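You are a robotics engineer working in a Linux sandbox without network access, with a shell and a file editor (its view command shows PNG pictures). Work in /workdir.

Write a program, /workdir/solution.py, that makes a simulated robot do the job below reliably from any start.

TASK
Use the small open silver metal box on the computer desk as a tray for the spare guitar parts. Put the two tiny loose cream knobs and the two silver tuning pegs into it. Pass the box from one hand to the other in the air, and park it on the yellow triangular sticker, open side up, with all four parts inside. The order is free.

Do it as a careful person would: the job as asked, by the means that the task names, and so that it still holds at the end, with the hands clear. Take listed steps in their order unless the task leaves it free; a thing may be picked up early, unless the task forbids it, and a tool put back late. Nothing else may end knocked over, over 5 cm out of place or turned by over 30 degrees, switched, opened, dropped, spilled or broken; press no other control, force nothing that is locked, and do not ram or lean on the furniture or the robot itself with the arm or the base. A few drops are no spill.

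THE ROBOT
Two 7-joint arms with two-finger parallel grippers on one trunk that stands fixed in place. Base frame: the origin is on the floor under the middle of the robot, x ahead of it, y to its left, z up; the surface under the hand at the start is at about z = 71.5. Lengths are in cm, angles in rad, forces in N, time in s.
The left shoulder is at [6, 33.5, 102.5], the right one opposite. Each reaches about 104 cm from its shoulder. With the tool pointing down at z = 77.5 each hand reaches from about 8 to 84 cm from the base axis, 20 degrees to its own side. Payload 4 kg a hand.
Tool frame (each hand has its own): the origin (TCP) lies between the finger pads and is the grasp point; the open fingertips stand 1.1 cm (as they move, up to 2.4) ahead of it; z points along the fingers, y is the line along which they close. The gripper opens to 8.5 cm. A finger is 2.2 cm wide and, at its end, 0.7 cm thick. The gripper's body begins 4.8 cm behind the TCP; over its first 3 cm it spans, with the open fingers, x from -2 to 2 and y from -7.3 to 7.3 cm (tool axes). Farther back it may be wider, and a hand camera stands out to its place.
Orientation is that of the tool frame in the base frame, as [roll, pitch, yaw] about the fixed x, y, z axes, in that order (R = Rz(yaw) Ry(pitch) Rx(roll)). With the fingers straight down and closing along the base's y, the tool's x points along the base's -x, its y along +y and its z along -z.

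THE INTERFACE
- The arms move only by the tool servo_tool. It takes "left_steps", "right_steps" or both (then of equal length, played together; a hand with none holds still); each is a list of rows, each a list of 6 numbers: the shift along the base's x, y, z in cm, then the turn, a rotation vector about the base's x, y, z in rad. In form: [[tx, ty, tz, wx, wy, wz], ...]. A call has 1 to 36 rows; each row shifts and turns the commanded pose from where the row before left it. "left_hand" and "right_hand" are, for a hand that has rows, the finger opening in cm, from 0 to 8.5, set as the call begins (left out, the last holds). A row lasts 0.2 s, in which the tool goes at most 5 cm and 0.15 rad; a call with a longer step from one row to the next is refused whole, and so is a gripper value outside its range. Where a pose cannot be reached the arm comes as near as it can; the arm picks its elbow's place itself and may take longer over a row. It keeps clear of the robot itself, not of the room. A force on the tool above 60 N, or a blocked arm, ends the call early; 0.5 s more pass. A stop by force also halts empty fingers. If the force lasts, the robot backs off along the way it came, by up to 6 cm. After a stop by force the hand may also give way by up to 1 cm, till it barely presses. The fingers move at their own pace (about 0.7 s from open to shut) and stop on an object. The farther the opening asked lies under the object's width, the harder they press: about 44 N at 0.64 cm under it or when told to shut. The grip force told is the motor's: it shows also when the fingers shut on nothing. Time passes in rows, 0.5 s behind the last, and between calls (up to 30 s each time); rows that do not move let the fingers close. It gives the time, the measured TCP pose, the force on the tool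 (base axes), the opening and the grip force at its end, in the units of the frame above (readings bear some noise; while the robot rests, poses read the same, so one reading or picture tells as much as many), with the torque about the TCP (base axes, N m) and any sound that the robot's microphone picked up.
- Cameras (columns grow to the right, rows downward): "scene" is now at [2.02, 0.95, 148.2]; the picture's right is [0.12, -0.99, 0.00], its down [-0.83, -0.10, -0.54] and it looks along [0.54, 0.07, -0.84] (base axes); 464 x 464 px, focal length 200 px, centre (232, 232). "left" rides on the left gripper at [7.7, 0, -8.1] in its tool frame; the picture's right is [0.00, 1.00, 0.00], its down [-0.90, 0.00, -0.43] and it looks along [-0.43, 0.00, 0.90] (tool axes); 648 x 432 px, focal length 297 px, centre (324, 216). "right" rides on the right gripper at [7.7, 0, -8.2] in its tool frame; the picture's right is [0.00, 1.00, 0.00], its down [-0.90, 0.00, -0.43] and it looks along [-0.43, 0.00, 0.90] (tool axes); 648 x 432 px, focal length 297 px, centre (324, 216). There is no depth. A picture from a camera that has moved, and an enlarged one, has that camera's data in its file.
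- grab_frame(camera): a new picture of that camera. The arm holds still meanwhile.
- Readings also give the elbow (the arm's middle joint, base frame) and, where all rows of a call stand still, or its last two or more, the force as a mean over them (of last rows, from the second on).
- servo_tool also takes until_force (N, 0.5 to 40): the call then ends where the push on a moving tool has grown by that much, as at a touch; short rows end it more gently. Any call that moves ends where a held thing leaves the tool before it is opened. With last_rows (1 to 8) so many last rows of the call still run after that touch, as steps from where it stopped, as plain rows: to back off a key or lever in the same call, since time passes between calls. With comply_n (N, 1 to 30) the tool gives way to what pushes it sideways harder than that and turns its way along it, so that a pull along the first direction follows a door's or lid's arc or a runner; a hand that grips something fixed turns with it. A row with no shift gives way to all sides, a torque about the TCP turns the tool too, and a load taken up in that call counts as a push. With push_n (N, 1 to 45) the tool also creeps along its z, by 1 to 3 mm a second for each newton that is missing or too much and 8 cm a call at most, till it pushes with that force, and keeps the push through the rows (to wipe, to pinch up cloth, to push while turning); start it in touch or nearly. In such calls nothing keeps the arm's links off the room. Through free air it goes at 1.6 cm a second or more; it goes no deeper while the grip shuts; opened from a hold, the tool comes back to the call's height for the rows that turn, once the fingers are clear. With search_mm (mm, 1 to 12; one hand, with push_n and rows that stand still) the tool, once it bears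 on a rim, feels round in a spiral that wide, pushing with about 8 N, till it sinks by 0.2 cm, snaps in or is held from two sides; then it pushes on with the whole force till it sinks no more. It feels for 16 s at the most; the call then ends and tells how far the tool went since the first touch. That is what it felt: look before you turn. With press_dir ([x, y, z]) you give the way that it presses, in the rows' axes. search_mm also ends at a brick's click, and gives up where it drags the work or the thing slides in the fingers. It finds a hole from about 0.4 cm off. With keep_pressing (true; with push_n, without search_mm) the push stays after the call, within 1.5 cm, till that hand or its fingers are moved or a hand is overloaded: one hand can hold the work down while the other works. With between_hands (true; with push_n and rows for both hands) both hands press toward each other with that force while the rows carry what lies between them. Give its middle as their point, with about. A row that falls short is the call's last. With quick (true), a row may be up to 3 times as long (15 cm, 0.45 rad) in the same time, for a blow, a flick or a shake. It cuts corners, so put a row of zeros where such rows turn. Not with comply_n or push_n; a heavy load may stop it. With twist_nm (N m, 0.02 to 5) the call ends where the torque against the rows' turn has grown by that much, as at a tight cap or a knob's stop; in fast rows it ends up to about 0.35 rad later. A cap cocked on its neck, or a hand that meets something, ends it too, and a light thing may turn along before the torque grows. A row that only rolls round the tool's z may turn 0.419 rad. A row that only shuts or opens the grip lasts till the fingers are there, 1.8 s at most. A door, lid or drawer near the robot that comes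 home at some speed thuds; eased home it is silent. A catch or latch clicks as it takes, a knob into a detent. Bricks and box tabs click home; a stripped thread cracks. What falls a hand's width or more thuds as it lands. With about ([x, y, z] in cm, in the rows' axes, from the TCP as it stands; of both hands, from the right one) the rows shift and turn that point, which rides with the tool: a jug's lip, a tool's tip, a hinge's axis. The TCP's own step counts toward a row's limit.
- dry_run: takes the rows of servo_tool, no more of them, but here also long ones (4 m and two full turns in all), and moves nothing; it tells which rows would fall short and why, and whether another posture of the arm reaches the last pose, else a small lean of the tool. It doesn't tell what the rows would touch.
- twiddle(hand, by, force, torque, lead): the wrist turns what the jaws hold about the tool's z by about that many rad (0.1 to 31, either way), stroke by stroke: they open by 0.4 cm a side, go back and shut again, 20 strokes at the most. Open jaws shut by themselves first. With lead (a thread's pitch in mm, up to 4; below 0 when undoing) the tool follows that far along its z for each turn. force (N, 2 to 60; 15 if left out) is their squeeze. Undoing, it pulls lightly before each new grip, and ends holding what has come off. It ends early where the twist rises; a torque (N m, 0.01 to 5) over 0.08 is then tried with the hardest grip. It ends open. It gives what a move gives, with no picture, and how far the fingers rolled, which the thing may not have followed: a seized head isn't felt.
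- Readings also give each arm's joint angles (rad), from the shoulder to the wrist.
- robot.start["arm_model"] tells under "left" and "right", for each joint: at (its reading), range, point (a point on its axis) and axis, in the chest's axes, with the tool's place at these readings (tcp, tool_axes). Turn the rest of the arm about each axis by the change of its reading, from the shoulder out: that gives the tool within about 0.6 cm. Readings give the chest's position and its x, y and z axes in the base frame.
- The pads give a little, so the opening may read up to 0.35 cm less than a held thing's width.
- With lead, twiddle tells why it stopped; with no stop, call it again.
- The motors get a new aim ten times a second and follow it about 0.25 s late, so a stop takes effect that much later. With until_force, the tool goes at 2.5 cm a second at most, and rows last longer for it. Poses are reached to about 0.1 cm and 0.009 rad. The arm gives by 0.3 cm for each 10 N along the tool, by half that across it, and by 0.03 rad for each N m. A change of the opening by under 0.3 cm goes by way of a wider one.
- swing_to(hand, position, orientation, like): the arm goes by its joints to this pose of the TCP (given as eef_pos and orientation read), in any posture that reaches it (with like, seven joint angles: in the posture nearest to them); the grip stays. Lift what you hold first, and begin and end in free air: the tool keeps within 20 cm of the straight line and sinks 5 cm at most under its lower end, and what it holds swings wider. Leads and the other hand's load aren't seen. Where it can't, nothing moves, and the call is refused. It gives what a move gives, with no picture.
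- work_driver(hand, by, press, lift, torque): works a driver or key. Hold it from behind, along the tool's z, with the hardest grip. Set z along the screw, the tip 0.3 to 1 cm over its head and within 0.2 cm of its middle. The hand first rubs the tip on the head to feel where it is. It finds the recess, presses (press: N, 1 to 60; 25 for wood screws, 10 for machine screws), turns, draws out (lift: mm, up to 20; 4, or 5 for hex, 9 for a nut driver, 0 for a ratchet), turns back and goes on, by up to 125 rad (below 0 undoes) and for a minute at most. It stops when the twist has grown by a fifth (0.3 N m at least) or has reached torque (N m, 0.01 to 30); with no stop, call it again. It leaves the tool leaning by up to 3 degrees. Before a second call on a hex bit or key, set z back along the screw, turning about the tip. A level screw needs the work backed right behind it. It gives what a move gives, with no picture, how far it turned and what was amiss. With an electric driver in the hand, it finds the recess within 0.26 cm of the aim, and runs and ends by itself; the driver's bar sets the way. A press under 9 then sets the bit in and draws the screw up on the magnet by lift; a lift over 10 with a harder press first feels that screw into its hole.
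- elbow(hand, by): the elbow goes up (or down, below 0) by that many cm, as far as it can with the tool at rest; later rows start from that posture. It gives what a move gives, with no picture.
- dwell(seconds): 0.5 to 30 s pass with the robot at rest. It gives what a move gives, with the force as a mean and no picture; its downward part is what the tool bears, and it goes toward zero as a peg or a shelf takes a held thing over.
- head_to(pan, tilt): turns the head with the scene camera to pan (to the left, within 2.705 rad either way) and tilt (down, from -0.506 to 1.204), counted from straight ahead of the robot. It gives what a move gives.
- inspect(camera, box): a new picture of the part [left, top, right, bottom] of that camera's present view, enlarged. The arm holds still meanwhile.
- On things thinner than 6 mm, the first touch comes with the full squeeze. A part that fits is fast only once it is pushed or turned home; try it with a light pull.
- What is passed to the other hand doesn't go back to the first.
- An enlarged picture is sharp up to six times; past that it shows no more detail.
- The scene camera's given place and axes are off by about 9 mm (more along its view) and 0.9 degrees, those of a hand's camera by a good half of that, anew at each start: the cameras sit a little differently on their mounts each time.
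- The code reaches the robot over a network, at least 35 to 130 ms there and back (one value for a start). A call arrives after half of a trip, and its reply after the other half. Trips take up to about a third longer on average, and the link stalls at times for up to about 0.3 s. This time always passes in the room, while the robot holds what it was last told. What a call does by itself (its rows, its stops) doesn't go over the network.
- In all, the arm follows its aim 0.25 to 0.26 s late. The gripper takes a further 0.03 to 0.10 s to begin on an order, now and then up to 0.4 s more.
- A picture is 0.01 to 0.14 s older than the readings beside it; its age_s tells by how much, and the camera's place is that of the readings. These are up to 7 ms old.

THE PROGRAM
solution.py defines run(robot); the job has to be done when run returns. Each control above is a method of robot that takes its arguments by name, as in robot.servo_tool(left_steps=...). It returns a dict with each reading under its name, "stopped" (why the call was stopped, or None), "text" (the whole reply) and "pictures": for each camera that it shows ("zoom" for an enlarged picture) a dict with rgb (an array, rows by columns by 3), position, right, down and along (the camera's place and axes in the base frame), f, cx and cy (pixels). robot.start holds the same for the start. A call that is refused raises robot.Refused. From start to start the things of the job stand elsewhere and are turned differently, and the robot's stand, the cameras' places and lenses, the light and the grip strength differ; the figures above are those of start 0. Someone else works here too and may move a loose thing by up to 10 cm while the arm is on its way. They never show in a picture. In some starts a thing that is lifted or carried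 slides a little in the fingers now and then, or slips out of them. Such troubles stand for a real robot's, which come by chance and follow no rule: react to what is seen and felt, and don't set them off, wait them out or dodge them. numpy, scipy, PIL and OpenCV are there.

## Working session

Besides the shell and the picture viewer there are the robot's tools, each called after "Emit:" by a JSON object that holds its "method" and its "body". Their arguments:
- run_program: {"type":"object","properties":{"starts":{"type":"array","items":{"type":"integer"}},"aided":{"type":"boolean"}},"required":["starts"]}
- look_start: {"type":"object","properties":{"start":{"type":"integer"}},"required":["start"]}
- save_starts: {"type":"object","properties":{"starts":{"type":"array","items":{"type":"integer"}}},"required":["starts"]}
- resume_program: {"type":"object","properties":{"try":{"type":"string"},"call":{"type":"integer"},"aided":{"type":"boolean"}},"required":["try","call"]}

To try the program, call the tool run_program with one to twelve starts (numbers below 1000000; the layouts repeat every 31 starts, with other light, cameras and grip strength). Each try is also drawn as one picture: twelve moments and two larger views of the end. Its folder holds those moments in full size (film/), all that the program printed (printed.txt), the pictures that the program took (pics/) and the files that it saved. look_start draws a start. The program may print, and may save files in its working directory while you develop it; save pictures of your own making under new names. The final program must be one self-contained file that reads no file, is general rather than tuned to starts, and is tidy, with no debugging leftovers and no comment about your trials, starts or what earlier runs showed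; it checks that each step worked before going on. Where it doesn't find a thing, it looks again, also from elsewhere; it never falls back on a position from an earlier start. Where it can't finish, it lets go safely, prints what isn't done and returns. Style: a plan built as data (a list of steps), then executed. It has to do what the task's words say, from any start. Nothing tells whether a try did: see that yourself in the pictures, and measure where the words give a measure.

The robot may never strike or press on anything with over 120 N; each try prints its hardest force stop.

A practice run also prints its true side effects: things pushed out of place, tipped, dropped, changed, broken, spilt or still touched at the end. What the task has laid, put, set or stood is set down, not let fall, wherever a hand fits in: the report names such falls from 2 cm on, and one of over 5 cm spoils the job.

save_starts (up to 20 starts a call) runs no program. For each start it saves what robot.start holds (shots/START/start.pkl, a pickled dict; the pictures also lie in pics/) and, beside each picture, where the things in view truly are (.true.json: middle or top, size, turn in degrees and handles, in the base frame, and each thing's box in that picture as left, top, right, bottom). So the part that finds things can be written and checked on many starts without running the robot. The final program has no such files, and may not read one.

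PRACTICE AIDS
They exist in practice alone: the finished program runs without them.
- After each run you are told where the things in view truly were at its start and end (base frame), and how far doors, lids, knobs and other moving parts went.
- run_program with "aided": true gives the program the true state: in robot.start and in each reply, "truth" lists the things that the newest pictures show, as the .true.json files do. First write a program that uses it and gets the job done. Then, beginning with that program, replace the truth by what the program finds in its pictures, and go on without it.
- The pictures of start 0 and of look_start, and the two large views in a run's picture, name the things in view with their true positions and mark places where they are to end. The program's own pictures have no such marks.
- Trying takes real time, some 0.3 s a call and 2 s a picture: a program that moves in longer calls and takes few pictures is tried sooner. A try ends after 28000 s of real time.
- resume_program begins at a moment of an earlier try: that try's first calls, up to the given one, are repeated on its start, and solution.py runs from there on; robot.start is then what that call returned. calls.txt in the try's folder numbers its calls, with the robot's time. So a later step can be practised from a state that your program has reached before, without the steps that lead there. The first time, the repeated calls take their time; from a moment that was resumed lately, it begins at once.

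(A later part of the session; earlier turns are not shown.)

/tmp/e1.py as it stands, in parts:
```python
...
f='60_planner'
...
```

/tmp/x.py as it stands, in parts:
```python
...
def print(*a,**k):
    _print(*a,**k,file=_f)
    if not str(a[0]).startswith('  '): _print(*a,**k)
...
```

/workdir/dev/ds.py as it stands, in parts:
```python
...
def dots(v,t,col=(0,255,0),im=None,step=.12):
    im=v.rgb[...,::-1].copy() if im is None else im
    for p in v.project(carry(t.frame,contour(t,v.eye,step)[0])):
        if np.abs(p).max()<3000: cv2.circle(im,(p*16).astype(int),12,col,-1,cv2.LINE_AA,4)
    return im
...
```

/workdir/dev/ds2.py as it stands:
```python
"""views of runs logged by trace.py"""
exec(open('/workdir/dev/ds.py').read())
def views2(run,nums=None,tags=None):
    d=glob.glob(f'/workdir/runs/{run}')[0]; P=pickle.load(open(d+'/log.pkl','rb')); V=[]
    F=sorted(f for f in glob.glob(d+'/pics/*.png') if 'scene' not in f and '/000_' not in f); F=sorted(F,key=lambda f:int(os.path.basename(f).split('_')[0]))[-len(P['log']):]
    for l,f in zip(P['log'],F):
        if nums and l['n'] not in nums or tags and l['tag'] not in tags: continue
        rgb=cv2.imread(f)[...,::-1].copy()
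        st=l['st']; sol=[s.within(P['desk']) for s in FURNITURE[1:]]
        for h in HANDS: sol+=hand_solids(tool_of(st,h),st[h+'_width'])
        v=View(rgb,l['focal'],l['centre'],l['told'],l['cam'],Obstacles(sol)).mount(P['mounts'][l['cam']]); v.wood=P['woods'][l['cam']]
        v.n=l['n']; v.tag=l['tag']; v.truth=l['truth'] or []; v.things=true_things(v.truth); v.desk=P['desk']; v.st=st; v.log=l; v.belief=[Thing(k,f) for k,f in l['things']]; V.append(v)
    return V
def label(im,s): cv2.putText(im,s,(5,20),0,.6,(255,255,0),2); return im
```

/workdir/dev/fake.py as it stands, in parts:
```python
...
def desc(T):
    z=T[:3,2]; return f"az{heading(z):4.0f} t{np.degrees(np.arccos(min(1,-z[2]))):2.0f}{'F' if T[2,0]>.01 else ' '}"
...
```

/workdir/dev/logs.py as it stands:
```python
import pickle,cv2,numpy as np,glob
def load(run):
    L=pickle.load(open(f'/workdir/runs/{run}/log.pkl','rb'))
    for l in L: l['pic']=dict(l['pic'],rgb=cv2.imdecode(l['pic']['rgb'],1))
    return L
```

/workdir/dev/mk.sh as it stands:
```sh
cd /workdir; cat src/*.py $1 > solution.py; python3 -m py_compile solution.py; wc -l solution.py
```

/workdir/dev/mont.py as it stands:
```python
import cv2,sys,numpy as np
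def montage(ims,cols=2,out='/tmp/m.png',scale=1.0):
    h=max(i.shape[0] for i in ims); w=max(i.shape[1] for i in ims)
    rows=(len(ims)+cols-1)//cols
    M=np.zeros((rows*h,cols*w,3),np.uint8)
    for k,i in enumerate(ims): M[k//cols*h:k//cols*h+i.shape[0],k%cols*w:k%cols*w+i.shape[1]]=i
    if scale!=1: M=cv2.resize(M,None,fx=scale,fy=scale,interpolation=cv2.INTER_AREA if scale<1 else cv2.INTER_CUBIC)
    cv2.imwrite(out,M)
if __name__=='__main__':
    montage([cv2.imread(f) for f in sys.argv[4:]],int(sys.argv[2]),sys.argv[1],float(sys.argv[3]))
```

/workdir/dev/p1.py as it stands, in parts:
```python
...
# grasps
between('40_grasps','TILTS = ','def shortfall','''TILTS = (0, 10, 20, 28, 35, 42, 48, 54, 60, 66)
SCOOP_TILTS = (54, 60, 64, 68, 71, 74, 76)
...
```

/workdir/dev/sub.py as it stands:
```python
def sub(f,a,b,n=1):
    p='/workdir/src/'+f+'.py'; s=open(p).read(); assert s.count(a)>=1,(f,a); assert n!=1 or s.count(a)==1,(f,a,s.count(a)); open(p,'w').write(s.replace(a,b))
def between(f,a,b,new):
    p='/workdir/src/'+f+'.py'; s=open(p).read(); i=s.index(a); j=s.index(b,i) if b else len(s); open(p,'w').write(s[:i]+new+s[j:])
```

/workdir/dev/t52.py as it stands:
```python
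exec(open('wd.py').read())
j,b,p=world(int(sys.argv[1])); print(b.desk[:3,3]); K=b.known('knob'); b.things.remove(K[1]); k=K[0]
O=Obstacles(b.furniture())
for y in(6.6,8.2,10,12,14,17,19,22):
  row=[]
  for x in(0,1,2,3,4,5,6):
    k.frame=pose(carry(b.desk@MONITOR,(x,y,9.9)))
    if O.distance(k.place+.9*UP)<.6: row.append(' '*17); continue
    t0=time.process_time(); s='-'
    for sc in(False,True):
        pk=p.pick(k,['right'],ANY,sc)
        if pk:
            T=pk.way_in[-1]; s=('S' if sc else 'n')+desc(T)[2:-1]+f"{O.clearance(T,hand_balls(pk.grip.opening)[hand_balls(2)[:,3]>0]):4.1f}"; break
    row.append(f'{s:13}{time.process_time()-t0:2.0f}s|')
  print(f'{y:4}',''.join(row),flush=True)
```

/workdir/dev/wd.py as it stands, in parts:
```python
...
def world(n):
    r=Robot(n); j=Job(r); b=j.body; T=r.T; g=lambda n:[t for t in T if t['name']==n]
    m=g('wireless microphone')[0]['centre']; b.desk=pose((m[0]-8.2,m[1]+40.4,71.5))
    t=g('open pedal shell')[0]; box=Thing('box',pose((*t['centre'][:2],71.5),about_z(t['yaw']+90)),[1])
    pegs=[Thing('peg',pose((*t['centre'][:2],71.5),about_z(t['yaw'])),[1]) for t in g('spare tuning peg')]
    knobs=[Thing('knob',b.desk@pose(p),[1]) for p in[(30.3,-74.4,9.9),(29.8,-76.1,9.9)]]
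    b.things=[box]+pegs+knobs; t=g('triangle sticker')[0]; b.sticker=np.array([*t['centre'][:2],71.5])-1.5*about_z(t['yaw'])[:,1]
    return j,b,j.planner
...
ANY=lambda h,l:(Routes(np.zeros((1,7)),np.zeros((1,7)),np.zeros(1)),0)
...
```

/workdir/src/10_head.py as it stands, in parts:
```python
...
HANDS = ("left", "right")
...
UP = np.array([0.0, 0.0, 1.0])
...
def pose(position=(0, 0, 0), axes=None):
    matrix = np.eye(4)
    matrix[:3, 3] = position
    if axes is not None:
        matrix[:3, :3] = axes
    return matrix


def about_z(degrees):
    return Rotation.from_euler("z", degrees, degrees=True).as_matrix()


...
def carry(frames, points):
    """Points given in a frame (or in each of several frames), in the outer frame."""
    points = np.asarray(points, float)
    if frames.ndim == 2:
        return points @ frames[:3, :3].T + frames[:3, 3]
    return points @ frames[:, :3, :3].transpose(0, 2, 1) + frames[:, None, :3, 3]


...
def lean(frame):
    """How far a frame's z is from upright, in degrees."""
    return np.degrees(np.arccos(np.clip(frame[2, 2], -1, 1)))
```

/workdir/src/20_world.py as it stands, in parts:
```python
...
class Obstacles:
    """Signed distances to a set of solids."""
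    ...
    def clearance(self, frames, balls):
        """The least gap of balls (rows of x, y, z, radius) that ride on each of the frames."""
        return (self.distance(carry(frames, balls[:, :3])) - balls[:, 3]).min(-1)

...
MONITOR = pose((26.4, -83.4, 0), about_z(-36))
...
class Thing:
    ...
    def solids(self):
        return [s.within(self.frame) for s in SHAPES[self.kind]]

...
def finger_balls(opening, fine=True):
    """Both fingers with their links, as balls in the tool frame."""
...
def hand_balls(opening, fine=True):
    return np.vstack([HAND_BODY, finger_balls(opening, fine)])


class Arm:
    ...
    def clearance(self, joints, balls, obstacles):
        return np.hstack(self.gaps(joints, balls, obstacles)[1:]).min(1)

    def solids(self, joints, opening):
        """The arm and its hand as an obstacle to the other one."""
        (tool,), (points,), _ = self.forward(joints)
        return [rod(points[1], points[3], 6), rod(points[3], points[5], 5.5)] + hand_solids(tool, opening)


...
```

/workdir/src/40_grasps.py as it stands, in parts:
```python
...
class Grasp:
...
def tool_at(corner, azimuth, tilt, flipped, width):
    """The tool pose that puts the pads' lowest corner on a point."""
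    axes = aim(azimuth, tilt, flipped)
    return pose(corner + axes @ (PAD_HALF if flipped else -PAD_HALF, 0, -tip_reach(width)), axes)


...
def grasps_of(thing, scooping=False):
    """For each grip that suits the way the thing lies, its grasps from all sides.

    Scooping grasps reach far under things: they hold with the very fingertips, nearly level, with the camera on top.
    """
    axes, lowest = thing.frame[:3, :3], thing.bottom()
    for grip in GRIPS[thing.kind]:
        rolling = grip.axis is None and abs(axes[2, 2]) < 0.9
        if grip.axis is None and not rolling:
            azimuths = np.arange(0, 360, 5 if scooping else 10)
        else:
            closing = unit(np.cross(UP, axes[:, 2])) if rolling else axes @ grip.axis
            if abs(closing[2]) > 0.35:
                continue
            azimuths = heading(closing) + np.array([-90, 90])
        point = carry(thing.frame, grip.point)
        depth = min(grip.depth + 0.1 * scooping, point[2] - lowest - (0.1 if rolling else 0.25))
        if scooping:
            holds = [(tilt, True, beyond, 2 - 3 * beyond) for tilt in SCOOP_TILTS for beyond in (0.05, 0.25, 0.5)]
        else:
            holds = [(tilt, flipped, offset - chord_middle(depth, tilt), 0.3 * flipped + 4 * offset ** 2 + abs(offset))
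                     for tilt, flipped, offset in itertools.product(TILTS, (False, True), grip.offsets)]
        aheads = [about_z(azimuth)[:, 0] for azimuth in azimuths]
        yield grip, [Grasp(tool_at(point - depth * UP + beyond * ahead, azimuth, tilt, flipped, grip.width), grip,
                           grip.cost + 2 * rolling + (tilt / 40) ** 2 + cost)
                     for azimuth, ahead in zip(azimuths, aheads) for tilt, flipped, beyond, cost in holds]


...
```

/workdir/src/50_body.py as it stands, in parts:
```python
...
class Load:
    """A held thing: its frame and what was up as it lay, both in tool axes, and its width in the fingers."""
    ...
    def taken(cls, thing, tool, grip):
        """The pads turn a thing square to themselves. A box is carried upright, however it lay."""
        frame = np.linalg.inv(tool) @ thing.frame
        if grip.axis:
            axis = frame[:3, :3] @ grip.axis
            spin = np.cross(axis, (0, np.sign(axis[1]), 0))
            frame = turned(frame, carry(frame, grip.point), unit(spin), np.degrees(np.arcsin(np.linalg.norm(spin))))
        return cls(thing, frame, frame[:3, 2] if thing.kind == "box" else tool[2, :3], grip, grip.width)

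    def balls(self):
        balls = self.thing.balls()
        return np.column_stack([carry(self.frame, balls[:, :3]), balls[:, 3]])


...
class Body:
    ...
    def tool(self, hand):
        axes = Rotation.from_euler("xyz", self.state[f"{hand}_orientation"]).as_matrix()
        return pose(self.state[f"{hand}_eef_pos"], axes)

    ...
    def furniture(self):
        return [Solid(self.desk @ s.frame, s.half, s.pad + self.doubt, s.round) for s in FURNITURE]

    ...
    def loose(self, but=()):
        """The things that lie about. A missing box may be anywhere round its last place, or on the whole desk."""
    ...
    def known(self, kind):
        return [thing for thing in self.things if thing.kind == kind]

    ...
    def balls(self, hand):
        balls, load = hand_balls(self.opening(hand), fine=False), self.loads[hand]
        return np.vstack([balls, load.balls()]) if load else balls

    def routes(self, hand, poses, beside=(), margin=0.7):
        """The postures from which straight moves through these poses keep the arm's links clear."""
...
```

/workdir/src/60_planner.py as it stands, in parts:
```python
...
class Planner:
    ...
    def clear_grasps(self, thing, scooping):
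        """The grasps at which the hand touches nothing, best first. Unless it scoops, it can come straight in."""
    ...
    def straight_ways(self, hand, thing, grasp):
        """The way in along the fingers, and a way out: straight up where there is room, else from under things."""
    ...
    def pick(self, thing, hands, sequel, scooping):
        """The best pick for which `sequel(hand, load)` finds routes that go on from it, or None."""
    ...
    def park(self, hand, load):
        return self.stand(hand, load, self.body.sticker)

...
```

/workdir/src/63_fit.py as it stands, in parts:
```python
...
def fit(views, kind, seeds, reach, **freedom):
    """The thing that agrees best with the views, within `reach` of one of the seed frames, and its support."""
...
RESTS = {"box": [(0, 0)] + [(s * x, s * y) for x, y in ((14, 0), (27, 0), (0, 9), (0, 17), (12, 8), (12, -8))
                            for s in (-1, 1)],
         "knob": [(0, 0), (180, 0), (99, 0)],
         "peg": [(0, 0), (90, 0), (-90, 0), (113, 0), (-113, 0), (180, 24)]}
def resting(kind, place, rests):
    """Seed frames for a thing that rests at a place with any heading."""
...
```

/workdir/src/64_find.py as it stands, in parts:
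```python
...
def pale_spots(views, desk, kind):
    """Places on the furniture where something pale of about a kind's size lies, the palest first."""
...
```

View /workdir/runs/019_start38/film.png

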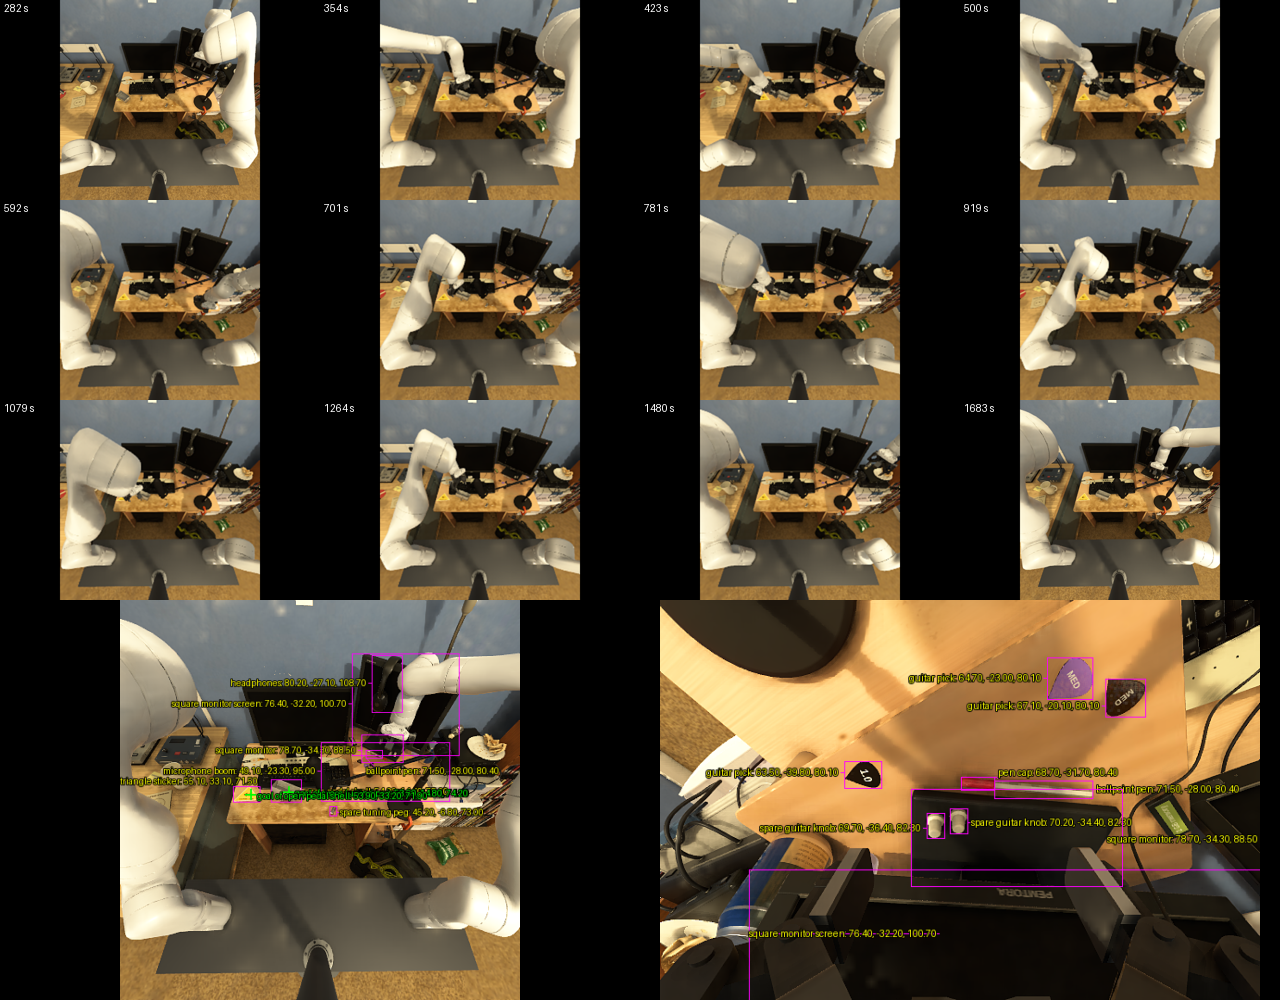

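```bash
cd /workdir && export OMP_NUM_THREADS=1; cat dev/ds.py | head -40; cat > /tmp/a.py <<'EOF'
exec(open('/workdir/dev/ds2.py').read())
V=views2('019_start38',tags=['look'])
print([(v.n,v.hand) for v in V[:12]])
vs=[v for v in V if 20<v.n<=25]
desk=vs[0].desk
sp=pale_spots(vs,desk,'box'); 
t,s=fit(vs,'box',resting('box',sp[0],RESTS['box']),2.0); print(s,carry(np.linalg.inv(desk),t.place),Rotation.from_matrix(t.frame[:3,:3]).as_euler('xyz',degrees=True))
ims=[dots(v,t,im=v.rgb[...,::-1].copy(),step=.3) for v in vs]
cv2.imwrite('/tmp/k1.png',np.hstack(ims))
pickle.dump(t.frame,open('/tmp/f.pkl','wb'))
EOF
python3 /tmp/a.py
```

```text
"""dataset helpers: logged pictures as calibrated views"""
import sys,pickle,time,json,types,os,glob
for f in sorted(glob.glob('/workdir/src/[1-6]*.py')): exec(compile(open(f).read(),f,'exec'))
from logs import load
from mont import montage
np.set_printoptions(precision=2,suppress=True,linewidth=170)
NAMES={'open pedal shell':'box','spare guitar knob':'knob','spare tuning peg':'peg'}
def true_things(truth):
    out=[]
    for t in truth:
        k=NAMES.get(t['name'])
        if k: out.append(Thing(k,pose((*t['centre'][:2],t['foot_top_z'][0]),about_z(t['yaw']+(90 if k=='box' else 0))))); out[-1].tilt=t['tilt']
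    return out
def tool_of(st,h): return pose(st[h+'_eef_pos'],Rotation.from_euler('xyz',st[h+'_orientation']).as_matrix())
def views(run):
    L=load(run); f=f'/workdir/runs/{run}/cal.pkl'; V=[]
    for l in L:
        st=l['st']; sol=[s.within(l['desk']) for s in FURNITURE[1:]]
        for h in HANDS: sol+=hand_solids(tool_of(st,h),st[h+'_width'])
        v=View.of(l['pic'],l['cam'],Obstacles(sol)); v.tag=l['tag']; v.truth=l['truth']; v.things=true_things(l['truth']); v.desk=l['desk']; v.st=st; v.run=run; V.append(v)
    if not os.path.exists(f):
        cal={h:calibrate([v for v in V if v.hand==h and v.tag in('up','survey')],V[-1].desk) for h in HANDS}; pickle.dump(cal,open(f,'wb')); print(run,cal)
    cal=pickle.load(open(f,'rb'))
    for v in V: v.mount(cal[v.hand][0])
    G=plane_grid(V[0].desk,(1,16),(-70,-1),0,1.)
    for h in HANDS:
        w=np.median(np.concatenate([v.sample(v.warmth(),G)[v.shows(G)] for v in V if v.hand==h and v.tag=='survey']))
        for v in V:
            if v.hand==h: v.wood=float(w)
    return V
def dots(v,t,col=(0,255,0),im=None,step=.12):
    im=v.rgb[...,::-1].copy() if im is None else im
    for p in v.project(carry(t.frame,contour(t,v.eye,step)[0])):
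        if np.abs(p).max()<3000: cv2.circle(im,(p*16).astype(int),12,col,-1,cv2.LINE_AA,4)
    return im
def draw(v,solids,col=(0,255,0),im=None):
    im=v.rgb[...,::-1].copy() if im is None else im
    for s in solids:
        p=v.project(outline_points(s))
        if np.abs(p).max()<5000: cv2.polylines(im,[(cv2.convexHull(p.astype(np.float32))*16).astype(np.int32)],True,col,1,cv2.LINE_AA,4)Traceback (most recent call last):
  File "/tmp/a.py", line 1, in <module>
    exec(open('/workdir/dev/ds2.py').read())
    ~~~~^^^^^^^^^^^^^^^^^^^^^^^^^^^^^^^^^^^^
  File "<string>", line 2, in <module>
  File "<string>", line 4, in <module>
ModuleNotFoundError: No module named 'logs'
```

View /tmp/k1.png

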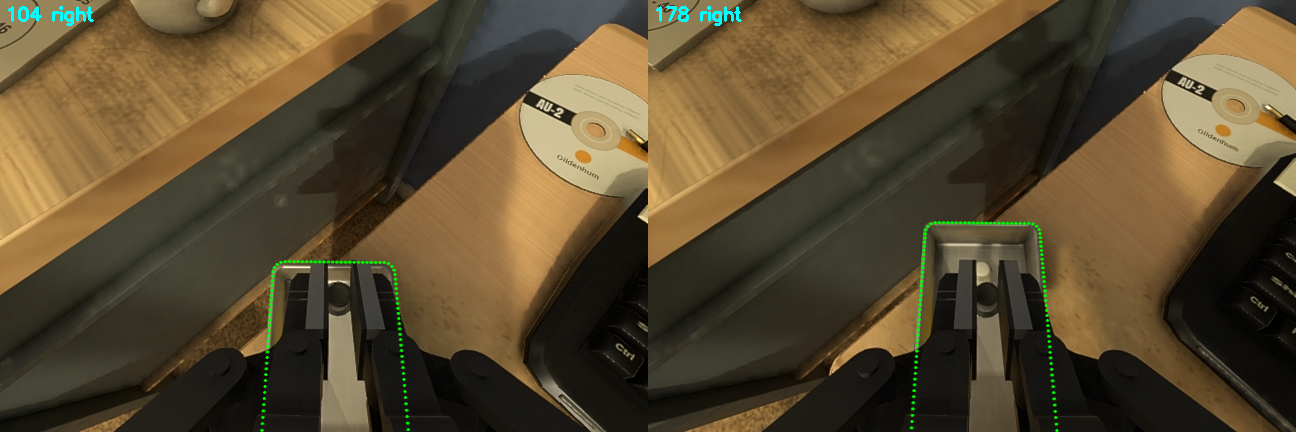

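```bash
cd /workdir/dev && export OMP_NUM_THREADS=1 PYTHONPATH=/workdir/dev; python3 /tmp/a.py; cat wd.py
```

```text
exec(open('fake.py').read().split("if __name__")[0])
def world(n):
    r=Robot(n); j=Job(r); b=j.body; T=r.T; g=lambda n:[t for t in T if t['name']==n]
    m=g('wireless microphone')[0]['centre']; b.desk=pose((m[0]-8.2,m[1]+40.4,71.5))
    t=g('open pedal shell')[0]; box=Thing('box',pose((*t['centre'][:2],71.5),about_z(t['yaw']+90)),[1])
    pegs=[Thing('peg',pose((*t['centre'][:2],71.5),about_z(t['yaw'])),[1]) for t in g('spare tuning peg')]
    knobs=[Thing('knob',b.desk@pose(p),[1]) for p in[(30.3,-74.4,9.9),(29.8,-76.1,9.9)]]
    b.things=[box]+pegs+knobs; t=g('triangle sticker')[0]; b.sticker=np.array([*t['centre'][:2],71.5])-1.5*about_z(t['yaw'])[:,1]
    return j,b,j.planner
def L(b,p): return carry(np.linalg.inv(b.desk),p)
ANY=lambda h,l:(Routes(np.zeros((1,7)),np.zeros((1,7)),np.zeros(1)),0)
def feas(b,p,t,hands=HANDS):
    for g in p.clear_grasps(t):
        ps=[backed(g.tool,8),g.tool]
        for h in hands:
            if b.arms[h].reaches(np.array(ps)).all() and len(b.routes(h,ps)):
                lf=p.lift(t,g)
                if lf and len(b.routes(h,ps+[shifted(g.tool,lf[-1])])): return gTraceback (most recent call last):
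  File "/tmp/a.py", line 1, in <module>
    exec(open('/workdir/dev/ds2.py').read())
    ~~~~^^^^^^^^^^^^^^^^^^^^^^^^^^^^^^^^^^^^
  File "<string>", line 2, in <module>
  File "<string>", line 3, in <module>
  File "/workdir/src/10_head.py", line 12, in <module>
    import cv2
ModuleNotFoundError: No module named 'cv2'
```

View /tmp/k1.png

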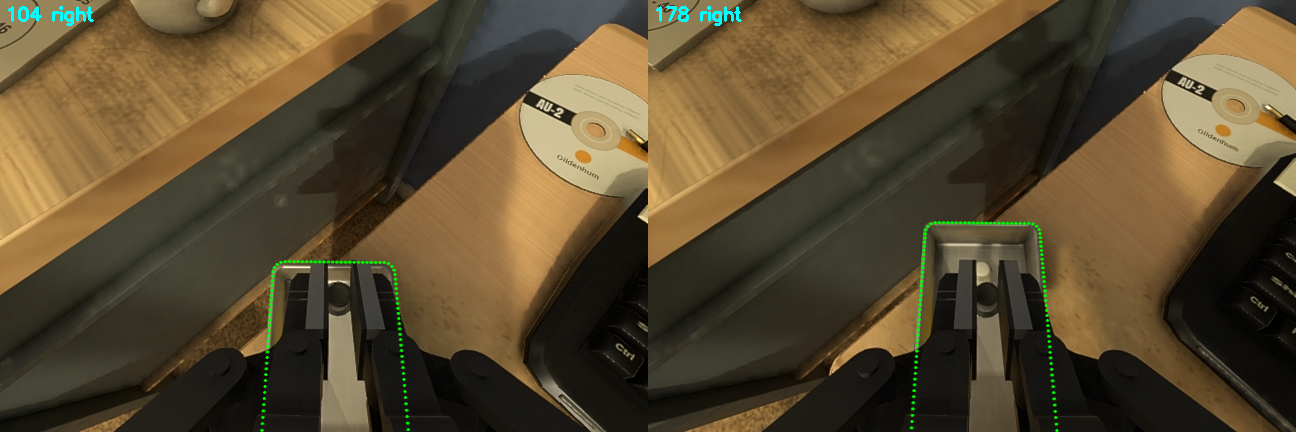

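```bash
cd /workdir/dev && export OMP_NUM_THREADS=1 PYTHONPATH=$PYTHONPATH:/workdir/dev; rm /tmp/k1.png; python3 /tmp/a.py
```

```text
[(6, 'left'), (23, 'left'), (25, 'left'), (27, 'left'), (29, 'left'), (31, 'left'), (33, 'left'), (35, 'left'), (37, 'left'), (39, 'left'), (42, 'left'), (44, 'left')]
1.0006602255376449 [ 14.31 -25.25   1.51] [12.   -8.   68.79]
```

View /tmp/k1.png

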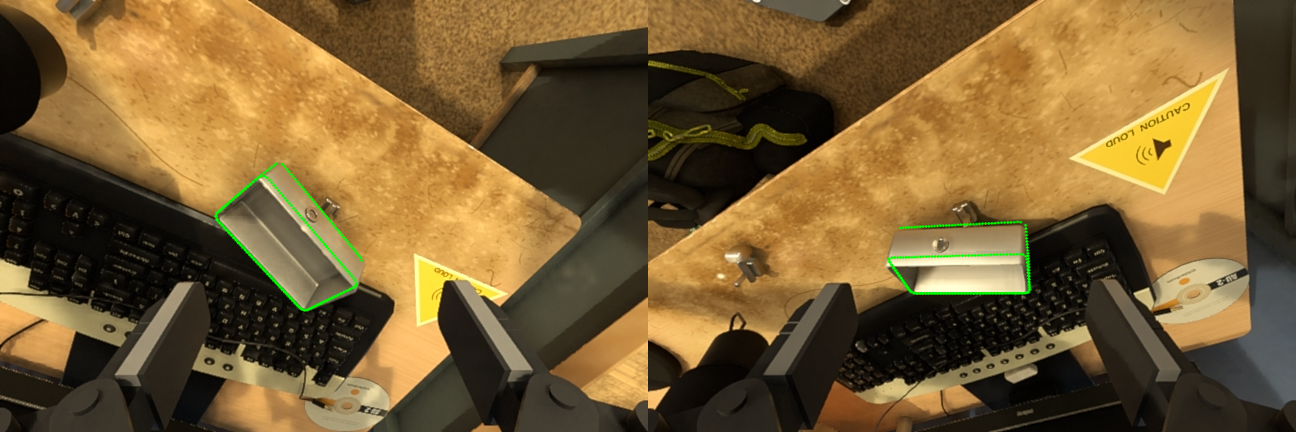

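```bash
cd /workdir/dev && export OMP_NUM_THREADS=1 PYTHONPATH=$PYTHONPATH:/workdir/dev; cat > /tmp/a.py <<'EOF'
exec(open('/workdir/dev/wd.py').read())
j,b,p=world(7); D=b.desk; print(D[:3,3]); b.sticker=carry(D,(14,-7,0))
box=Thing('box',pickle.load(open('/tmp/f.pkl','rb')),[1])
b.things=[box,Thing('peg',D@pose((12.5,-23.7,0),about_z(-5))),Thing('peg',D@pose((5.2,-46.8,0),about_z(153)))]
G=p.clear_grasps(box,False); print(len(G))
for g in G[:25]:
    w=p.straight_ways('left',box,g); load=Load.taken(box,g.tool,g.grip)
    print(g.grip.point,g.grip.axis,round(g.cost,1),desc(g.tool),bool(w),w and len(b.routes('left',w[0]+w[1][-1:])),p.park('left',load)[1])
EOF
python3 /tmp/a.py
```

```text
[40.  40.  71.5]
0
```

```bash
cd /workdir/dev && export OMP_NUM_THREADS=1 PYTHONPATH=$PYTHONPATH:/workdir/dev; cat >> /tmp/a.py <<'EOF'
F=Obstacles(b.furniture()); I=Obstacles(box.solids()); N=Obstacles(b.loose(but=[box]))
for grip,gs in grasps_of(box):
    T=np.array([g.tool for g in gs]); w=hand_balls(grip.opening)
    a=F.clearance(T,w[w[:,3]==0]); u=F.clearance(T,w[w[:,3]>0]); c=I.clearance(T,w); d=I.clearance(T,finger_balls(grip.width+.5)); n=N.clearance(T,w)
    i=np.argmax(np.min([a,u,c,d,n],0)); print(grip.point,grip.axis,desc(T[i]),np.round([a[i],u[i],c[i],d[i],n[i]],2))
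EOF
python3 /tmp/a.py
```

```text
[40.  40.  71.5]
0
(-4.2, 0, 2.4) (0, 1, 0) az   0 t 0  [ 1.4  1.8  0.7 -0.1  3.4]
(-3, 0, 2.4) (0, 1, 0) az   0 t 0  [ 1.5  1.   0.7 -0.1  2.6]
(0, 0, 2.4) (0, 1, 0) az   0 t 0  [ 1.2  3.8  0.7 -0.1  0.5]
(3, 0, 2.4) (0, 1, 0) az-180 t 0  [ 1.3  5.   0.7 -0.1  1.2]
(4.2, 0, 2.4) (0, 1, 0) az-180 t 0  [ 1.4  5.1  0.7 -0.1  2.2]
(-5.875, 0, 2.5) (1, 0, 0) az  -0 t 0  [2.1 0.3 0.6 0.1 4. ]
(5.875, 0, 2.5) (1, 0, 0) az -21 t10  [2.4 5.8 1.  0.1 2.6]
(-3, -3.175, 2.5) (0, 1, 0) az-110 t10  [0.6 3.5 0.6 0.  3.1]
(-3, 3.175, 2.5) (0, 1, 0) az-180 t 0  [3.1 3.1 0.9 0.  2.6]
(0, -3.175, 2.5) (0, 1, 0) az-110 t20  [0.6 3.4 0.6 0.  1.6]
(0, 3.175, 2.5) (0, 1, 0) az-110 t20  [3.5 6.4 0.9 0.  0.9]
(3, -3.175, 2.5) (0, 1, 0) az  70 t20  [0.4 0.6 0.8 0.  2.1]
(3, 3.175, 2.5) (0, 1, 0) az   0 t 0  [3.5 6.2 0.9 0.  1.4]
```

```bash
cd /workdir && cat > /tmp/e.py <<'EOF'
exec(open('/workdir/dev/sub.py').read())
between('50_body','        """The pads turn a thing square','    def balls(self):','''        """A box is to be carried upright, however it lay."""
        frame = np.linalg.inv(tool) @ thing.frame
        return cls(thing, frame, frame[:3, 2] if thing.kind == "box" else tool[2, :3], grip, grip.width)

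''')
sub('40_grasps','''    """For each grip that suits the way the thing lies, its grasps from all sides.

    Scooping grasps reach far under things: they hold with the very fingertips, nearly level, with the camera on top.
    """
''','''    """For each grip that suits the way the thing lies, its grasps from all sides. They lean with a leaning box.

    Scooping grasps reach far under things: they hold with the very fingertips, nearly level, with the camera on top.
    """
    base = thing.frame if thing.kind == "box" else pose()
    thing = Thing(thing.kind, np.linalg.inv(base) @ thing.frame)
''')
sub('40_grasps','''        yield grip, [Grasp(tool_at(point - depth * UP + beyond * ahead, azimuth, tilt, flipped, grip.width), grip,
                           grip.cost + 2 * rolling + (tilt / 40) ** 2 + cost)
''','''        yield grip, [Grasp(base @ tool_at(point - depth * UP + beyond * ahead, azimuth, tilt, flipped, grip.width),
                           grip, grip.cost + 2 * rolling + (tilt / 40) ** 2 + cost)
''')
EOF
python3 /tmp/e.py; cd dev;  export OMP_NUM_THREADS=1 PYTHONPATH=$PYTHONPATH:/workdir/dev; python3 /tmp/a.py | head -16; cd ..; sh dev/mk.sh /tmp/x.py
```

```text
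[40.  40.  71.5]
224
(0, 0, 2.4) (0, 1, 0) 0.2 az 169 t12  True 29 3.725849282366002
(0, 0, 2.4) (0, 1, 0) 0.3 az 126 t14F True 24 4.330712130775844
(3, 0, 2.4) (0, 1, 0) 0.3 az 126 t14  True 26 2.604686879104243
(3, 0, 2.4) (0, 1, 0) 0.3 az 126 t14F True 26 2.604686879104243
(-3, 0, 2.4) (0, 1, 0) 0.3 az 126 t14F True 22 2.604686879104243
(-3, 0, 2.4) (0, 1, 0) 0.4 az 169 t12  True 28 2.604686879104243
(3, 0, 2.4) (0, 1, 0) 0.4 az 169 t12  True 31 2.604686879104243
(4.2, 0, 2.4) (0, 1, 0) 0.4 az 126 t14  True 26 2.604686879104243
(4.2, 0, 2.4) (0, 1, 0) 0.4 az 126 t14F True 26 2.604686879104243
(-4.2, 0, 2.4) (0, 1, 0) 0.5 az 169 t12  True 26 2.604686879104243
(4.2, 0, 2.4) (0, 1, 0) 0.5 az 169 t12  True 31 2.604686879104243
(0, 0, 2.4) (0, 1, 0) 0.5 az-154 t17  True 29 3.3391261541208834
(0, 0, 2.4) (0, 1, 0) 0.5 az 169 t12F True 29 3.725849282366002
(-3, 0, 2.4) (0, 1, 0) 0.6 az-154 t17  True 29 2.604686879104243
2338 solution.py
```

Emit:
{"method": "resume_program", "body": {"try": "009_start38", "call": 118, "aided": true}}

```text
start 38: the program ran to its end; ended at 606 s after 123 calls; force stops 0; side effects: none; picture: runs/020_start38/film.png
truly, at the start (base frame, cm): spare guitar knob middle [70.3, -34.4, 82.3], turned -90.0 degrees; open pedal shell middle [46.3, 1.9, 73.3], turned 98.0 degrees; spare guitar knob middle [69.8, -36.0, 82.3], turned -90.0 degrees; spare tuning peg middle [44.3, 18.7, 73.0], turned 14.0 degrees; spare tuning peg middle [45.2, -6.8, 73.0], turned 153.0 degrees; triangle sticker middle [55.1, 33.2, 71.5], turned -90.0 degrees; wireless microphone middle [48.2, -0.4, 91.1], turned -90.0 degrees; alt key middle [61.1, 21.3, 73.6], slid to -0.0 (shut 0.0, open 0.3); function key middle [61.0, 23.6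, 73.6], slid to -0.0 (shut 0.0, open 0.3); control key middle [60.9, 25.9, 73.6], slid to -0.0 (shut 0.0, open 0.3); letter z key middle [62.9, 22.1, 73.7], slid to -0.0 (shut 0.0, open 0.3); letter x key middle [62.9, 20.3, 73.7], slid to -0.0 (shut 0.0, open 0.3); shift key middle [62.8, 25.0, 73.7], slid to -0.0 (shut 0.0, open 0.3); letter c key middle [63.0, 18.4, 73.7], slid to -0.0 (shut 0.0, open 0.3); space key middle [61.3, 14.5, 73.5], slid to -0.0 (shut 0.0, open 0.3); letter v key middle [63.1, 16.6, 73.7], slid to -0.0 (shut 0.0, open 0.3)
truly, at the end (base frame, cm): spare guitar knob middle [70.2, -34.4, 82.3], turned -61.0 degrees; open pedal shell middle [54.1, 33.1, 73.4], turned 144.0 degrees; spare guitar knob middle [69.7, -36.4, 82.3], turned -88.0 degrees; spare tuning peg middle [52.4, 16.1, 73.0], turned -3.0 degrees; spare tuning peg middle [45.2, -6.8, 73.0], turned 153.0 degrees; triangle sticker middle [55.1, 33.2, 71.5], turned -90.0 degrees; alt key middle [61.2, 21.3, 73.6], slid to -0.0 (shut 0.0, open 0.3); space key middle [61.5, 14.5, 73.5], slid to -0.0 (shut 0.0, open 0.3); function key middle [61.1, 23.6, 73.6], slid to -0.0 (shut 0.0, open 0.3); letter c key middle [63.1, 18.4, 73.7], slid to -0.0 (shut 0.0, open 0.3); letter x key middle [63.1, 20.2, 73.7], slid to -0.0 (shut 0.0, open 0.3); letter v key middle [63.2, 16.6, 73.7], slid to -0.0 (shut 0.0, open 0.3); control key middle [61.1, 25.9, 73.6], slid to -0.0 (shut 0.0, open 0.3); letter b key middle [63.3, 14.8, 73.7], slid to -0.0 (shut 0.0, open 0.3); letter n key middle [63.3, 13.0, 73.7], slid to -0.0 (shut 0.0, open 0.3); shift key middle [62.9, 25.0, 73.7], slid to -0.0 (shut 0.0, open 0.3)
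truly, parts that move: alt key slides from 0 (shut) to 3 (open) mm: -0 at the start, -0 to -0 on the way, -0 at the end; function key slides from 0 (shut) to 3 (open) mm: -0 at the start, -0 to -0 on the way, -0 at the end; control key slides from 0 (shut) to 3 (open) mm: -0 at the start, -0 to -0 on the way, -0 at the end; letter z key slides from 0 (shut) to 3 (open) mm: -0 at the start, -0 to -0 on the way, -0 at the end; letter x key slides from 0 (shut) to 3 (open) mm: -0 at the start, -0 to -0 on the way, -0 at the end; shift key slides from 0 (shut) to 3 (open) mm: -0 at the start, -0 to -0 on the way, -0 at the end; letter c key slides from 0 (shut) to 3 (open) mm: -0 at the start, -0 to -0 on the way, -0 at the end; space key slides from 0 (shut) to 3 (open) mm: -0 at the start, -0 to -0 on the way, -0 at the end
peg [ 12.5 -23.7   0. ]
dropped (0, 0)
peg [ 12.43 -23.64   0.  ]
dropped (1.5, 2.0)
peg [ 12.47 -23.84   0.  ]
dropped (-3.5, -0.5)
cpu 85 sim 606.1
```

```bash
cd /workdir && grep -v '^    #' runs/020_start38/trace.txt | cut -c1-200 | head -50; grep STOP runs/020_start38/trace.txt
```

```text
  check #7 [1.07, 1.07] box True [13.99 -7.    0.  ] err[ 0.13 -0.02 -0.1 ] yaw0 lean0/0 1s
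  check #9 [1.28, 1.14] box True [13.92 -6.99  0.  ] err[ 0.06 -0.01 -0.1 ] yaw0 lean0/0 1s
peg [ 12.5 -23.7   0. ]
dropped (0, 0)
  pick_out #25 [1.0] box 1.00 [ 14.41 -25.75   1.51] err[ 0.34 -0.03 -0.44] yaw-3 lean14/20 1s
  check #27 [1.26, 0.99] box True [ 14.25 -25.73   1.51] err[ 0.18 -0.01 -0.44] yaw-3 lean14/20 1s
  check #41 [1.4, 1.4] box True [14.2  -6.93  0.  ] err[ 0.03  0.05 -0.1 ] yaw0 lean0/0 0s
  truth box [14.17 -6.98  1.9 ] 0 144.0
  check #44 [0.74, 0.74] peg True [ 12.43 -23.64   0.  ] err[0.1  0.15 0.  ] yaw-0 lean0/0 0s
  truth peg [ 12.33 -23.78   1.5 ] 0 -6.0
  truth peg [  5.31 -46.91   1.5 ] 0 153.0
  check #47 [1.29, 1.33] box True [14.2  -6.96  0.  ] err[ 0.03  0.02 -0.1 ] yaw-0 lean0/0 1s
peg [ 12.43 -23.64   0.  ]
dropped (1.5, 2.0)
  pick_out #63 [0.84] box 0.84 [ 14.63 -20.91   1.51] err[ 0.69  0.   -0.94] yaw-0 lean14/11 1s
  check #66 [0.93, 0.84] box True [ 14.63 -20.89   1.51] err[ 0.7   0.01 -0.94] yaw-0 lean14/11 1s
  check #79 [1.21, 1.2] box True [13.54 -7.63  0.  ] err[-0.03 -0.05 -0.1 ] yaw-0 lean0/0 0s
  truth box [13.57 -7.58  1.9 ] 0 144.0
  check #82 [0.74, 0.74] peg True [ 12.47 -23.84   0.  ] err[0.04 0.15 0.  ] yaw-0 lean0/0 0s
  truth peg [ 12.43 -23.98   1.5 ] 0 -3.0
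  truth peg [  5.31 -46.91   1.5 ] 0 153.0
  check #84 [1.31, 1.26] box True [13.53 -7.69  0.  ] err[-0.04 -0.11 -0.1 ] yaw-0 lean0/0 1s
peg [ 12.47 -23.84   0.  ]
dropped (-3.5, -0.5)
  pick_out #101 [1.1] box 1.10 [  9.36 -24.78   1.75] err[ 0.15 -0.05 -0.42] yaw-1 lean17/22 1s
  check #105 [1.14, 1.11] box True [  9.31 -24.78   1.75] err[ 0.1  -0.05 -0.42] yaw-1 lean17/22 1s
  check #120 [1.26, 1.25] box True [13.99 -7.13  0.  ] err[-0.08 -0.15 -0.1 ] yaw-1 lean0/0 0s
  truth box [14.07 -6.98  1.9 ] 0 144.0
  check #123 [0.74, 0.73] peg True [ 12.49 -23.84   0.  ] err[0.07 0.14 0.  ] yaw-0 lean0/0 0s
  truth peg [ 12.43 -23.98   1.5 ] 0 -3.0
  truth peg [  5.31 -46.91   1.5 ] 0 153.0
cpu 85 sim 606.1
    #37 t379.0 servo l [15.91 -4.58  2.5 ] az144 t0 w6.61 F1.2  STOP ose now lies on the row's line, as far along as the tool got
    #38 t380.2 servo l [15.87 -4.54  2.49] az145 t0 w6.61 F2.4  STOP ose now lies on the row's line, as far along as the tool got
    #75 t488.7 servo l [15.8  -4.53  2.3 ] az82 t0 w6.6 F1.5  STOP ose now lies on the row's line, as far along as the tool got
    #76 t489.8 servo l [15.76 -4.54  2.3 ] az104 t0 w6.6 F0.9  STOP ose now lies on the row's line, as far along as the tool got
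    #116 t595.6 servo l [15.75 -4.51  3.1 ] az-126 t10 w6.6 F0.9  STOP ose now lies on the row's line, as far along as the tool got
    #117 t596.7 servo l [15.79 -4.53  3.09] az-126 t10 w6.6 F1.0  STOP ose now lies on the row's line, as far along as the tool got
```

```bash
cd /workdir/dev && export OMP_NUM_THREADS=1 PYTHONPATH=$PYTHONPATH:/workdir/dev; cat > /tmp/a.py <<'EOF'
exec(open('/workdir/dev/ds2.py').read())
for run in ['015_start35','015_start41','015_start47','015_start54','015_start58','015_start70']:
    V=views2(run,tags=['look']); desk=V[0].desk
    for i in range(len(V)-1):
        vs=V[i:i+2]; tb=[t for v in vs for t in v.things if t.kind=='box']
        if len(tb)<2 or np.linalg.norm(tb[0].place-tb[1].place)>.5: continue
        p=tb[0].place+(.5,-.5,0); p[2]=desk[2,3]
        t,s=fit(vs,'box',resting('box',p,RESTS['box']),2.0); t2,s2=fit(vs,'box',resting('box',p,RESTS['box'][:1]),2.0)
        if lean(t.frame)>1 or s<s2-.02: print(run,vs[0].n,round(s,2),round(s2,2),round(lean(t.frame)))
        else: print('.',end='')
EOF
python3 /tmp/a.py & timeout 550 python3 t52.py 7 > /tmp/t52.txt; wait; cat /tmp/t52.txt
```

```text
..........................................015_start54 26 0.78 0.8 0
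..............015_start70 9 0.75 1.0 0
015_start70 11 1.14 1.18 0
.........[40.  40.  71.5]
 6.6 n -50 t48 0.6 4s|S -20 t74 0.613s|S -65 t74 0.1 9s|S -65 t76 0.0 6s|S -20 t76 0.2 7s|S -20 t76 0.0 4s|-             3s|
 8.2 n -40 t48 0.8 3s|S -65 t74 0.4 8s|S -65 t74 0.1 9s|S -60 t76 0.2 8s|S -60 t76 0.0 6s|-             5s|-             4s|
  10 n -40 t42 0.7 2s|S -65 t74 0.6 8s|S -65 t74 0.1 9s|S -60 t76 0.2 8s|S -15 t76 0.1 5s|-             4s|-             4s|
  12 n -40 t42 0.7 4s|S -60 t74 0.512s|S -65 t76 0.210s|S -60 t76 0.210s|-             4s|                                  
  14 n -40 t42 0.7 3s|n -40 t54 0.6 4s|S -60 t74 0.213s|S -60 t76 0.2 9s|-             4s|                                  
  17 n -30 t42 0.6 4s|S -50 t68 0.411s|S -50 t74 0.4 9s|S -50 t74 0.210s|-             4s|                                  
  19 n -40 t48 0.7 3s|n -40 t54 0.6 3s|S -45 t74 0.412s|-             8s|-             4s|                                  
  22 n -30 t54 1.0 3s|n -30 t54 0.5 3s|S -40 t71 0.511s|S -45 t76 0.210s|S -40 t74 0.1 4s|-             4s|-             4s|
```

```bash
cd /workdir && for d in runs/00[5-9]* runs/015*; do echo "$d: $(grep -h -i 'trouble' $d/printed.txt 2>/dev/null | cut -c1-110 | tr '\n' '|')"; done; cd dev; export OMP_NUM_THREADS=1 PYTHONPATH=$PYTHONPATH:/workdir/dev; cat > /tmp/a.py <<'EOF'
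exec(open('wd.py').read())
j,b,p=world(7); K=b.known('knob'); b.things.remove(K[1]); k=K[0]; b.known('box')[0].frame=pose(b.sticker,about_z(54))
for x,y in[(2.5,8),(3,13),(3,8.2),(2,12)]:
    k.frame=pose(carry(b.desk@MONITOR,(x,y,9.9)))
    print(x,y,[(lambda pk:pk and desc(pk.way_in[-1]))(p.pick(k,HANDS,s,True)) for s in(ANY,p.drop,p.aside)],flush=True)
EOF
python3 /tmp/a.py
```

```text
runs/005_start0: trouble (put the second knob into the box): the knob slipped out of the right hand|trouble (put the second knob into the box): no way to take the knob|trouble (put the second knob into the box): no way to take the knob|trouble (put the second knob into the box): no way to take the knob|
runs/006_start1: trouble (put the second peg into the box): no way to take the peg|trouble (put the second peg into the box): no way to take the peg|trouble (put the second peg into the box): no way to take the peg|trouble (put the second peg into the box): no way to take the peg|
runs/006_start2: trouble (put the second peg into the box): the left hand was blocked at the peg|
runs/006_start3: trouble (put the first peg into the box): the right hand shut to 0.00 cm at the peg|trouble (put the first peg into the box): the peg is no longer where it was seen|
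runs/006_start5: 
runs/007_start1: trouble in 'pass the box from the right hand to the left': the right hand shut to 0.28 cm at the box|trouble in 'pass the box from the right hand to the left': the box is no longer where it was seen|trouble in 'park the box on the sticker': no room to set the box down|trouble in 'park the box on the sticker': no room to set the box down|trouble in 'park the box on the sticker': no room to set the box down|trouble in 'park the box on the sticker': no room to set the box down|trouble in 'park the box on the sticker': no room to set the box down|trouble in 'park the box on the sticker': no room to set the box down|
runs/007_start10: 
runs/007_start16: trouble in 'pass the box from the right hand to the left': the box is out of the other hand's reach|trouble in 'pass the box from the right hand to the left': no place to pass the box|trouble in 'pass the box from the right hand to the left': the box is out of the other hand's reach|trouble in 'pass the box from the right hand to the left': no place to pass the box|trouble in 'park the box on the sticker': swing_to was refused: it found no way there; nothing moved|trouble in 'park the box on the sticker': swing_to was refused: it found no way there; nothing moved|trouble in 'put the first knob into the box': swing_to was refused: it found no way there; nothing moved|trouble in 'put the first knob into the box': swing_to was refused: it found no way there; nothing moved|trouble in 'put the first knob into the box': swing_to was refused: it found no way there; nothing moved|trouble in 'put the first knob into the box': swing_to was refused: it found no way there; nothing moved|trouble in 'put the first knob into the box': swing_to was refused: it found no way there; nothing moved|trouble in 'put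 the first knob into the box': swing_to was refused: it found no way there; nothing moved|trouble in 'put the second knob into the box': swing_to was refused: it found no way there; nothing moved|trouble in 'put the second knob into the box': swing_to was refused: it found no way there; nothing moved|trouble in 'put the second knob into the box': swing_to was refused: it found no way there; nothing moved|trouble in 'put the second knob into the box': swing_to was refused: it found no way there; nothing moved|trouble in 'put the second knob into the box': swing_to was refused: it found no way there; nothing moved|trouble in 'put the second knob into the box': swing_to was refused: it found no way there; nothing moved|trouble in 'put the first peg into the box': the left hand shut to 0.00 cm at the peg|trouble in 'put the first peg into the box': no way to take the peg|trouble in 'put the first peg into the box': no way to take the peg|trouble in 'put the first peg into the box': no way to take the peg|trouble in 'put the first peg into the box': no way to take the peg|trouble in 'put the first peg into the box': no way to take the peg|trouble in 'put the second peg into the box': no way to take the peg|trouble in 'put the second peg into the box': no way to take the peg|trouble in 'put the second peg into the box': no way to take the peg|trouble in 'put the second peg into the box': no way to take the peg|trouble in 'put the second peg into the box': no way to take the peg|trouble in 'put the second peg into the box': no way to take the peg|
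runs/007_start24: 
runs/007_start3: trouble in 'pass the box from the right hand to the left': the left hand was blocked at the box|
runs/007_start4: trouble in 'park the box on the sticker': something is under the box|trouble in 'put the first knob into the box': no free way for the arm|trouble in 'put the second knob into the box': the right hand shut to 0.00 cm at the knob|trouble in 'put the second knob into the box': swing_to was refused: it found no way there; nothing moved|trouble in 'put the second knob into the box': no way to take the knob|trouble in 'put the second knob into the box': no way to take the knob|trouble in 'put the second knob into the box': no way to take the knob|trouble in 'put the second knob into the box': no way to take the knob|trouble in 'put the second peg into the box': no way to take the peg|trouble in 'look the result over': a peg lies beside the box|trouble in 'put the second peg into the box': the peg is no longer where it was seen|trouble in 'put the second peg into the box': no way to take the peg|trouble in 'put the second peg into the box': no way to take the peg|trouble in 'put the second peg into the box': no way to take the peg|
runs/008_start16: 
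runs/009_start31: trouble in 'put the second knob into the box': the knob slipped out of the right hand|trouble in 'put the first peg into the box': the peg is no longer where it was seen|trouble in 'put the second peg into the box': the peg slipped out of the left hand|trouble in 'put the second peg into the box': the left hand fell short of its aim (stopped in row 1 (left hand|
runs/009_start33: 
runs/009_start36: trouble in 'put the second peg into the box': no way to take the peg|
runs/009_start37: 
runs/009_start38: trouble in 'put the first knob into the box': the right hand shut to 0.00 cm at the knob|trouble in 'put the second knob into the box': no way to take the knob|trouble in 'put the second knob into the box': no way to take the knob|trouble in 'put the second knob into the box': no way to take the knob|trouble in 'put the second knob into the box': no way to take the knob|trouble in 'put the second knob into the box': no way to take the knob|trouble in 'put the second knob into the box': no way to take the knob|trouble in 'put the second knob into the box': the left hand shut to 0.00 cm at the knob|trouble in 'put the second knob into the box': the knob does not stay in place|trouble in 'look the result over': a peg lies beside the box|trouble in 'put the second peg into the box': no way to take the peg|trouble in 'put the second peg into the box': no way to take the peg|trouble in 'put the second peg into the box': the peg is no longer where it was seen|trouble in 'put the second peg into the box': the left hand shut to 0.02 cm at the peg|trouble in 'put the second peg into the box': the left hand shut to 0.01 cm at the peg|trouble in 'put the second peg into the box': the left hand shut to 0.00 cm at the peg|trouble in 'put the second peg into the box':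 the left hand shut to 0.00 cm at the peg|
runs/009_start39: trouble in 'put the first peg into the box': the peg slipped out of the left hand|trouble in 'put the first peg into the box': the left arm did not arrive (stopped (left hand): the held thing |trouble in 'put the second peg into the box': the peg slipped out of the left hand|trouble in 'put the second peg into the box': the left hand fell short of its aim (stopped in row 1 (left hand|
runs/009_start40: 
runs/009_start42: trouble in 'put the second peg into the box': the peg was stopped above the box's floor|
runs/009_start43: trouble in 'pass the box from the right hand to the left': the box is no longer where it was seen|trouble in 'put the first peg into the box': the peg slipped out of the left hand|trouble in 'put the first peg into the box': the left arm did not arrive (stopped (left hand): the held thing |
runs/009_start44: trouble in 'pass the box from the right hand to the left': the right hand shut to 0.00 cm at the box|
runs/009_start45: trouble in 'put the second peg into the box': the left hand shut to 0.02 cm at the peg|
runs/009_start51: trouble in 'put the first knob into the box': the knob slipped out of the right hand|trouble in 'put the second knob into the box': the knob is no longer where it was seen|trouble in 'put the second knob into the box': the knob was not found|trouble in 'put the second knob into the box': the knob is no longer where it was seen|trouble in 'put the second knob into the box': the knob was not found|trouble in 'put the second knob into the box': the knob is no longer where it was seen|trouble in 'put the second knob into the box': the knob was not found|trouble in 'put the second knob into the box': the left hand shut to 0.03 cm at the knob|trouble in 'put the second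 knob into the box': the knob was not found|
runs/015_start35: trouble in 'put the first knob into the box': the box is no longer where it was parked|
runs/015_start41: 
runs/015_start47: 
runs/015_start54: 
runs/015_start58: 
runs/015_start70: 
2.5 8 ['az -65 t76F', 'az -65 t74F', None]
3 13 ['az -60 t76F', 'az -55 t74F', None]
3 8.2 ['az -60 t76F', 'az -60 t74F', None]
2 12 ['az -65 t76F', 'az -60 t74F', None]
```

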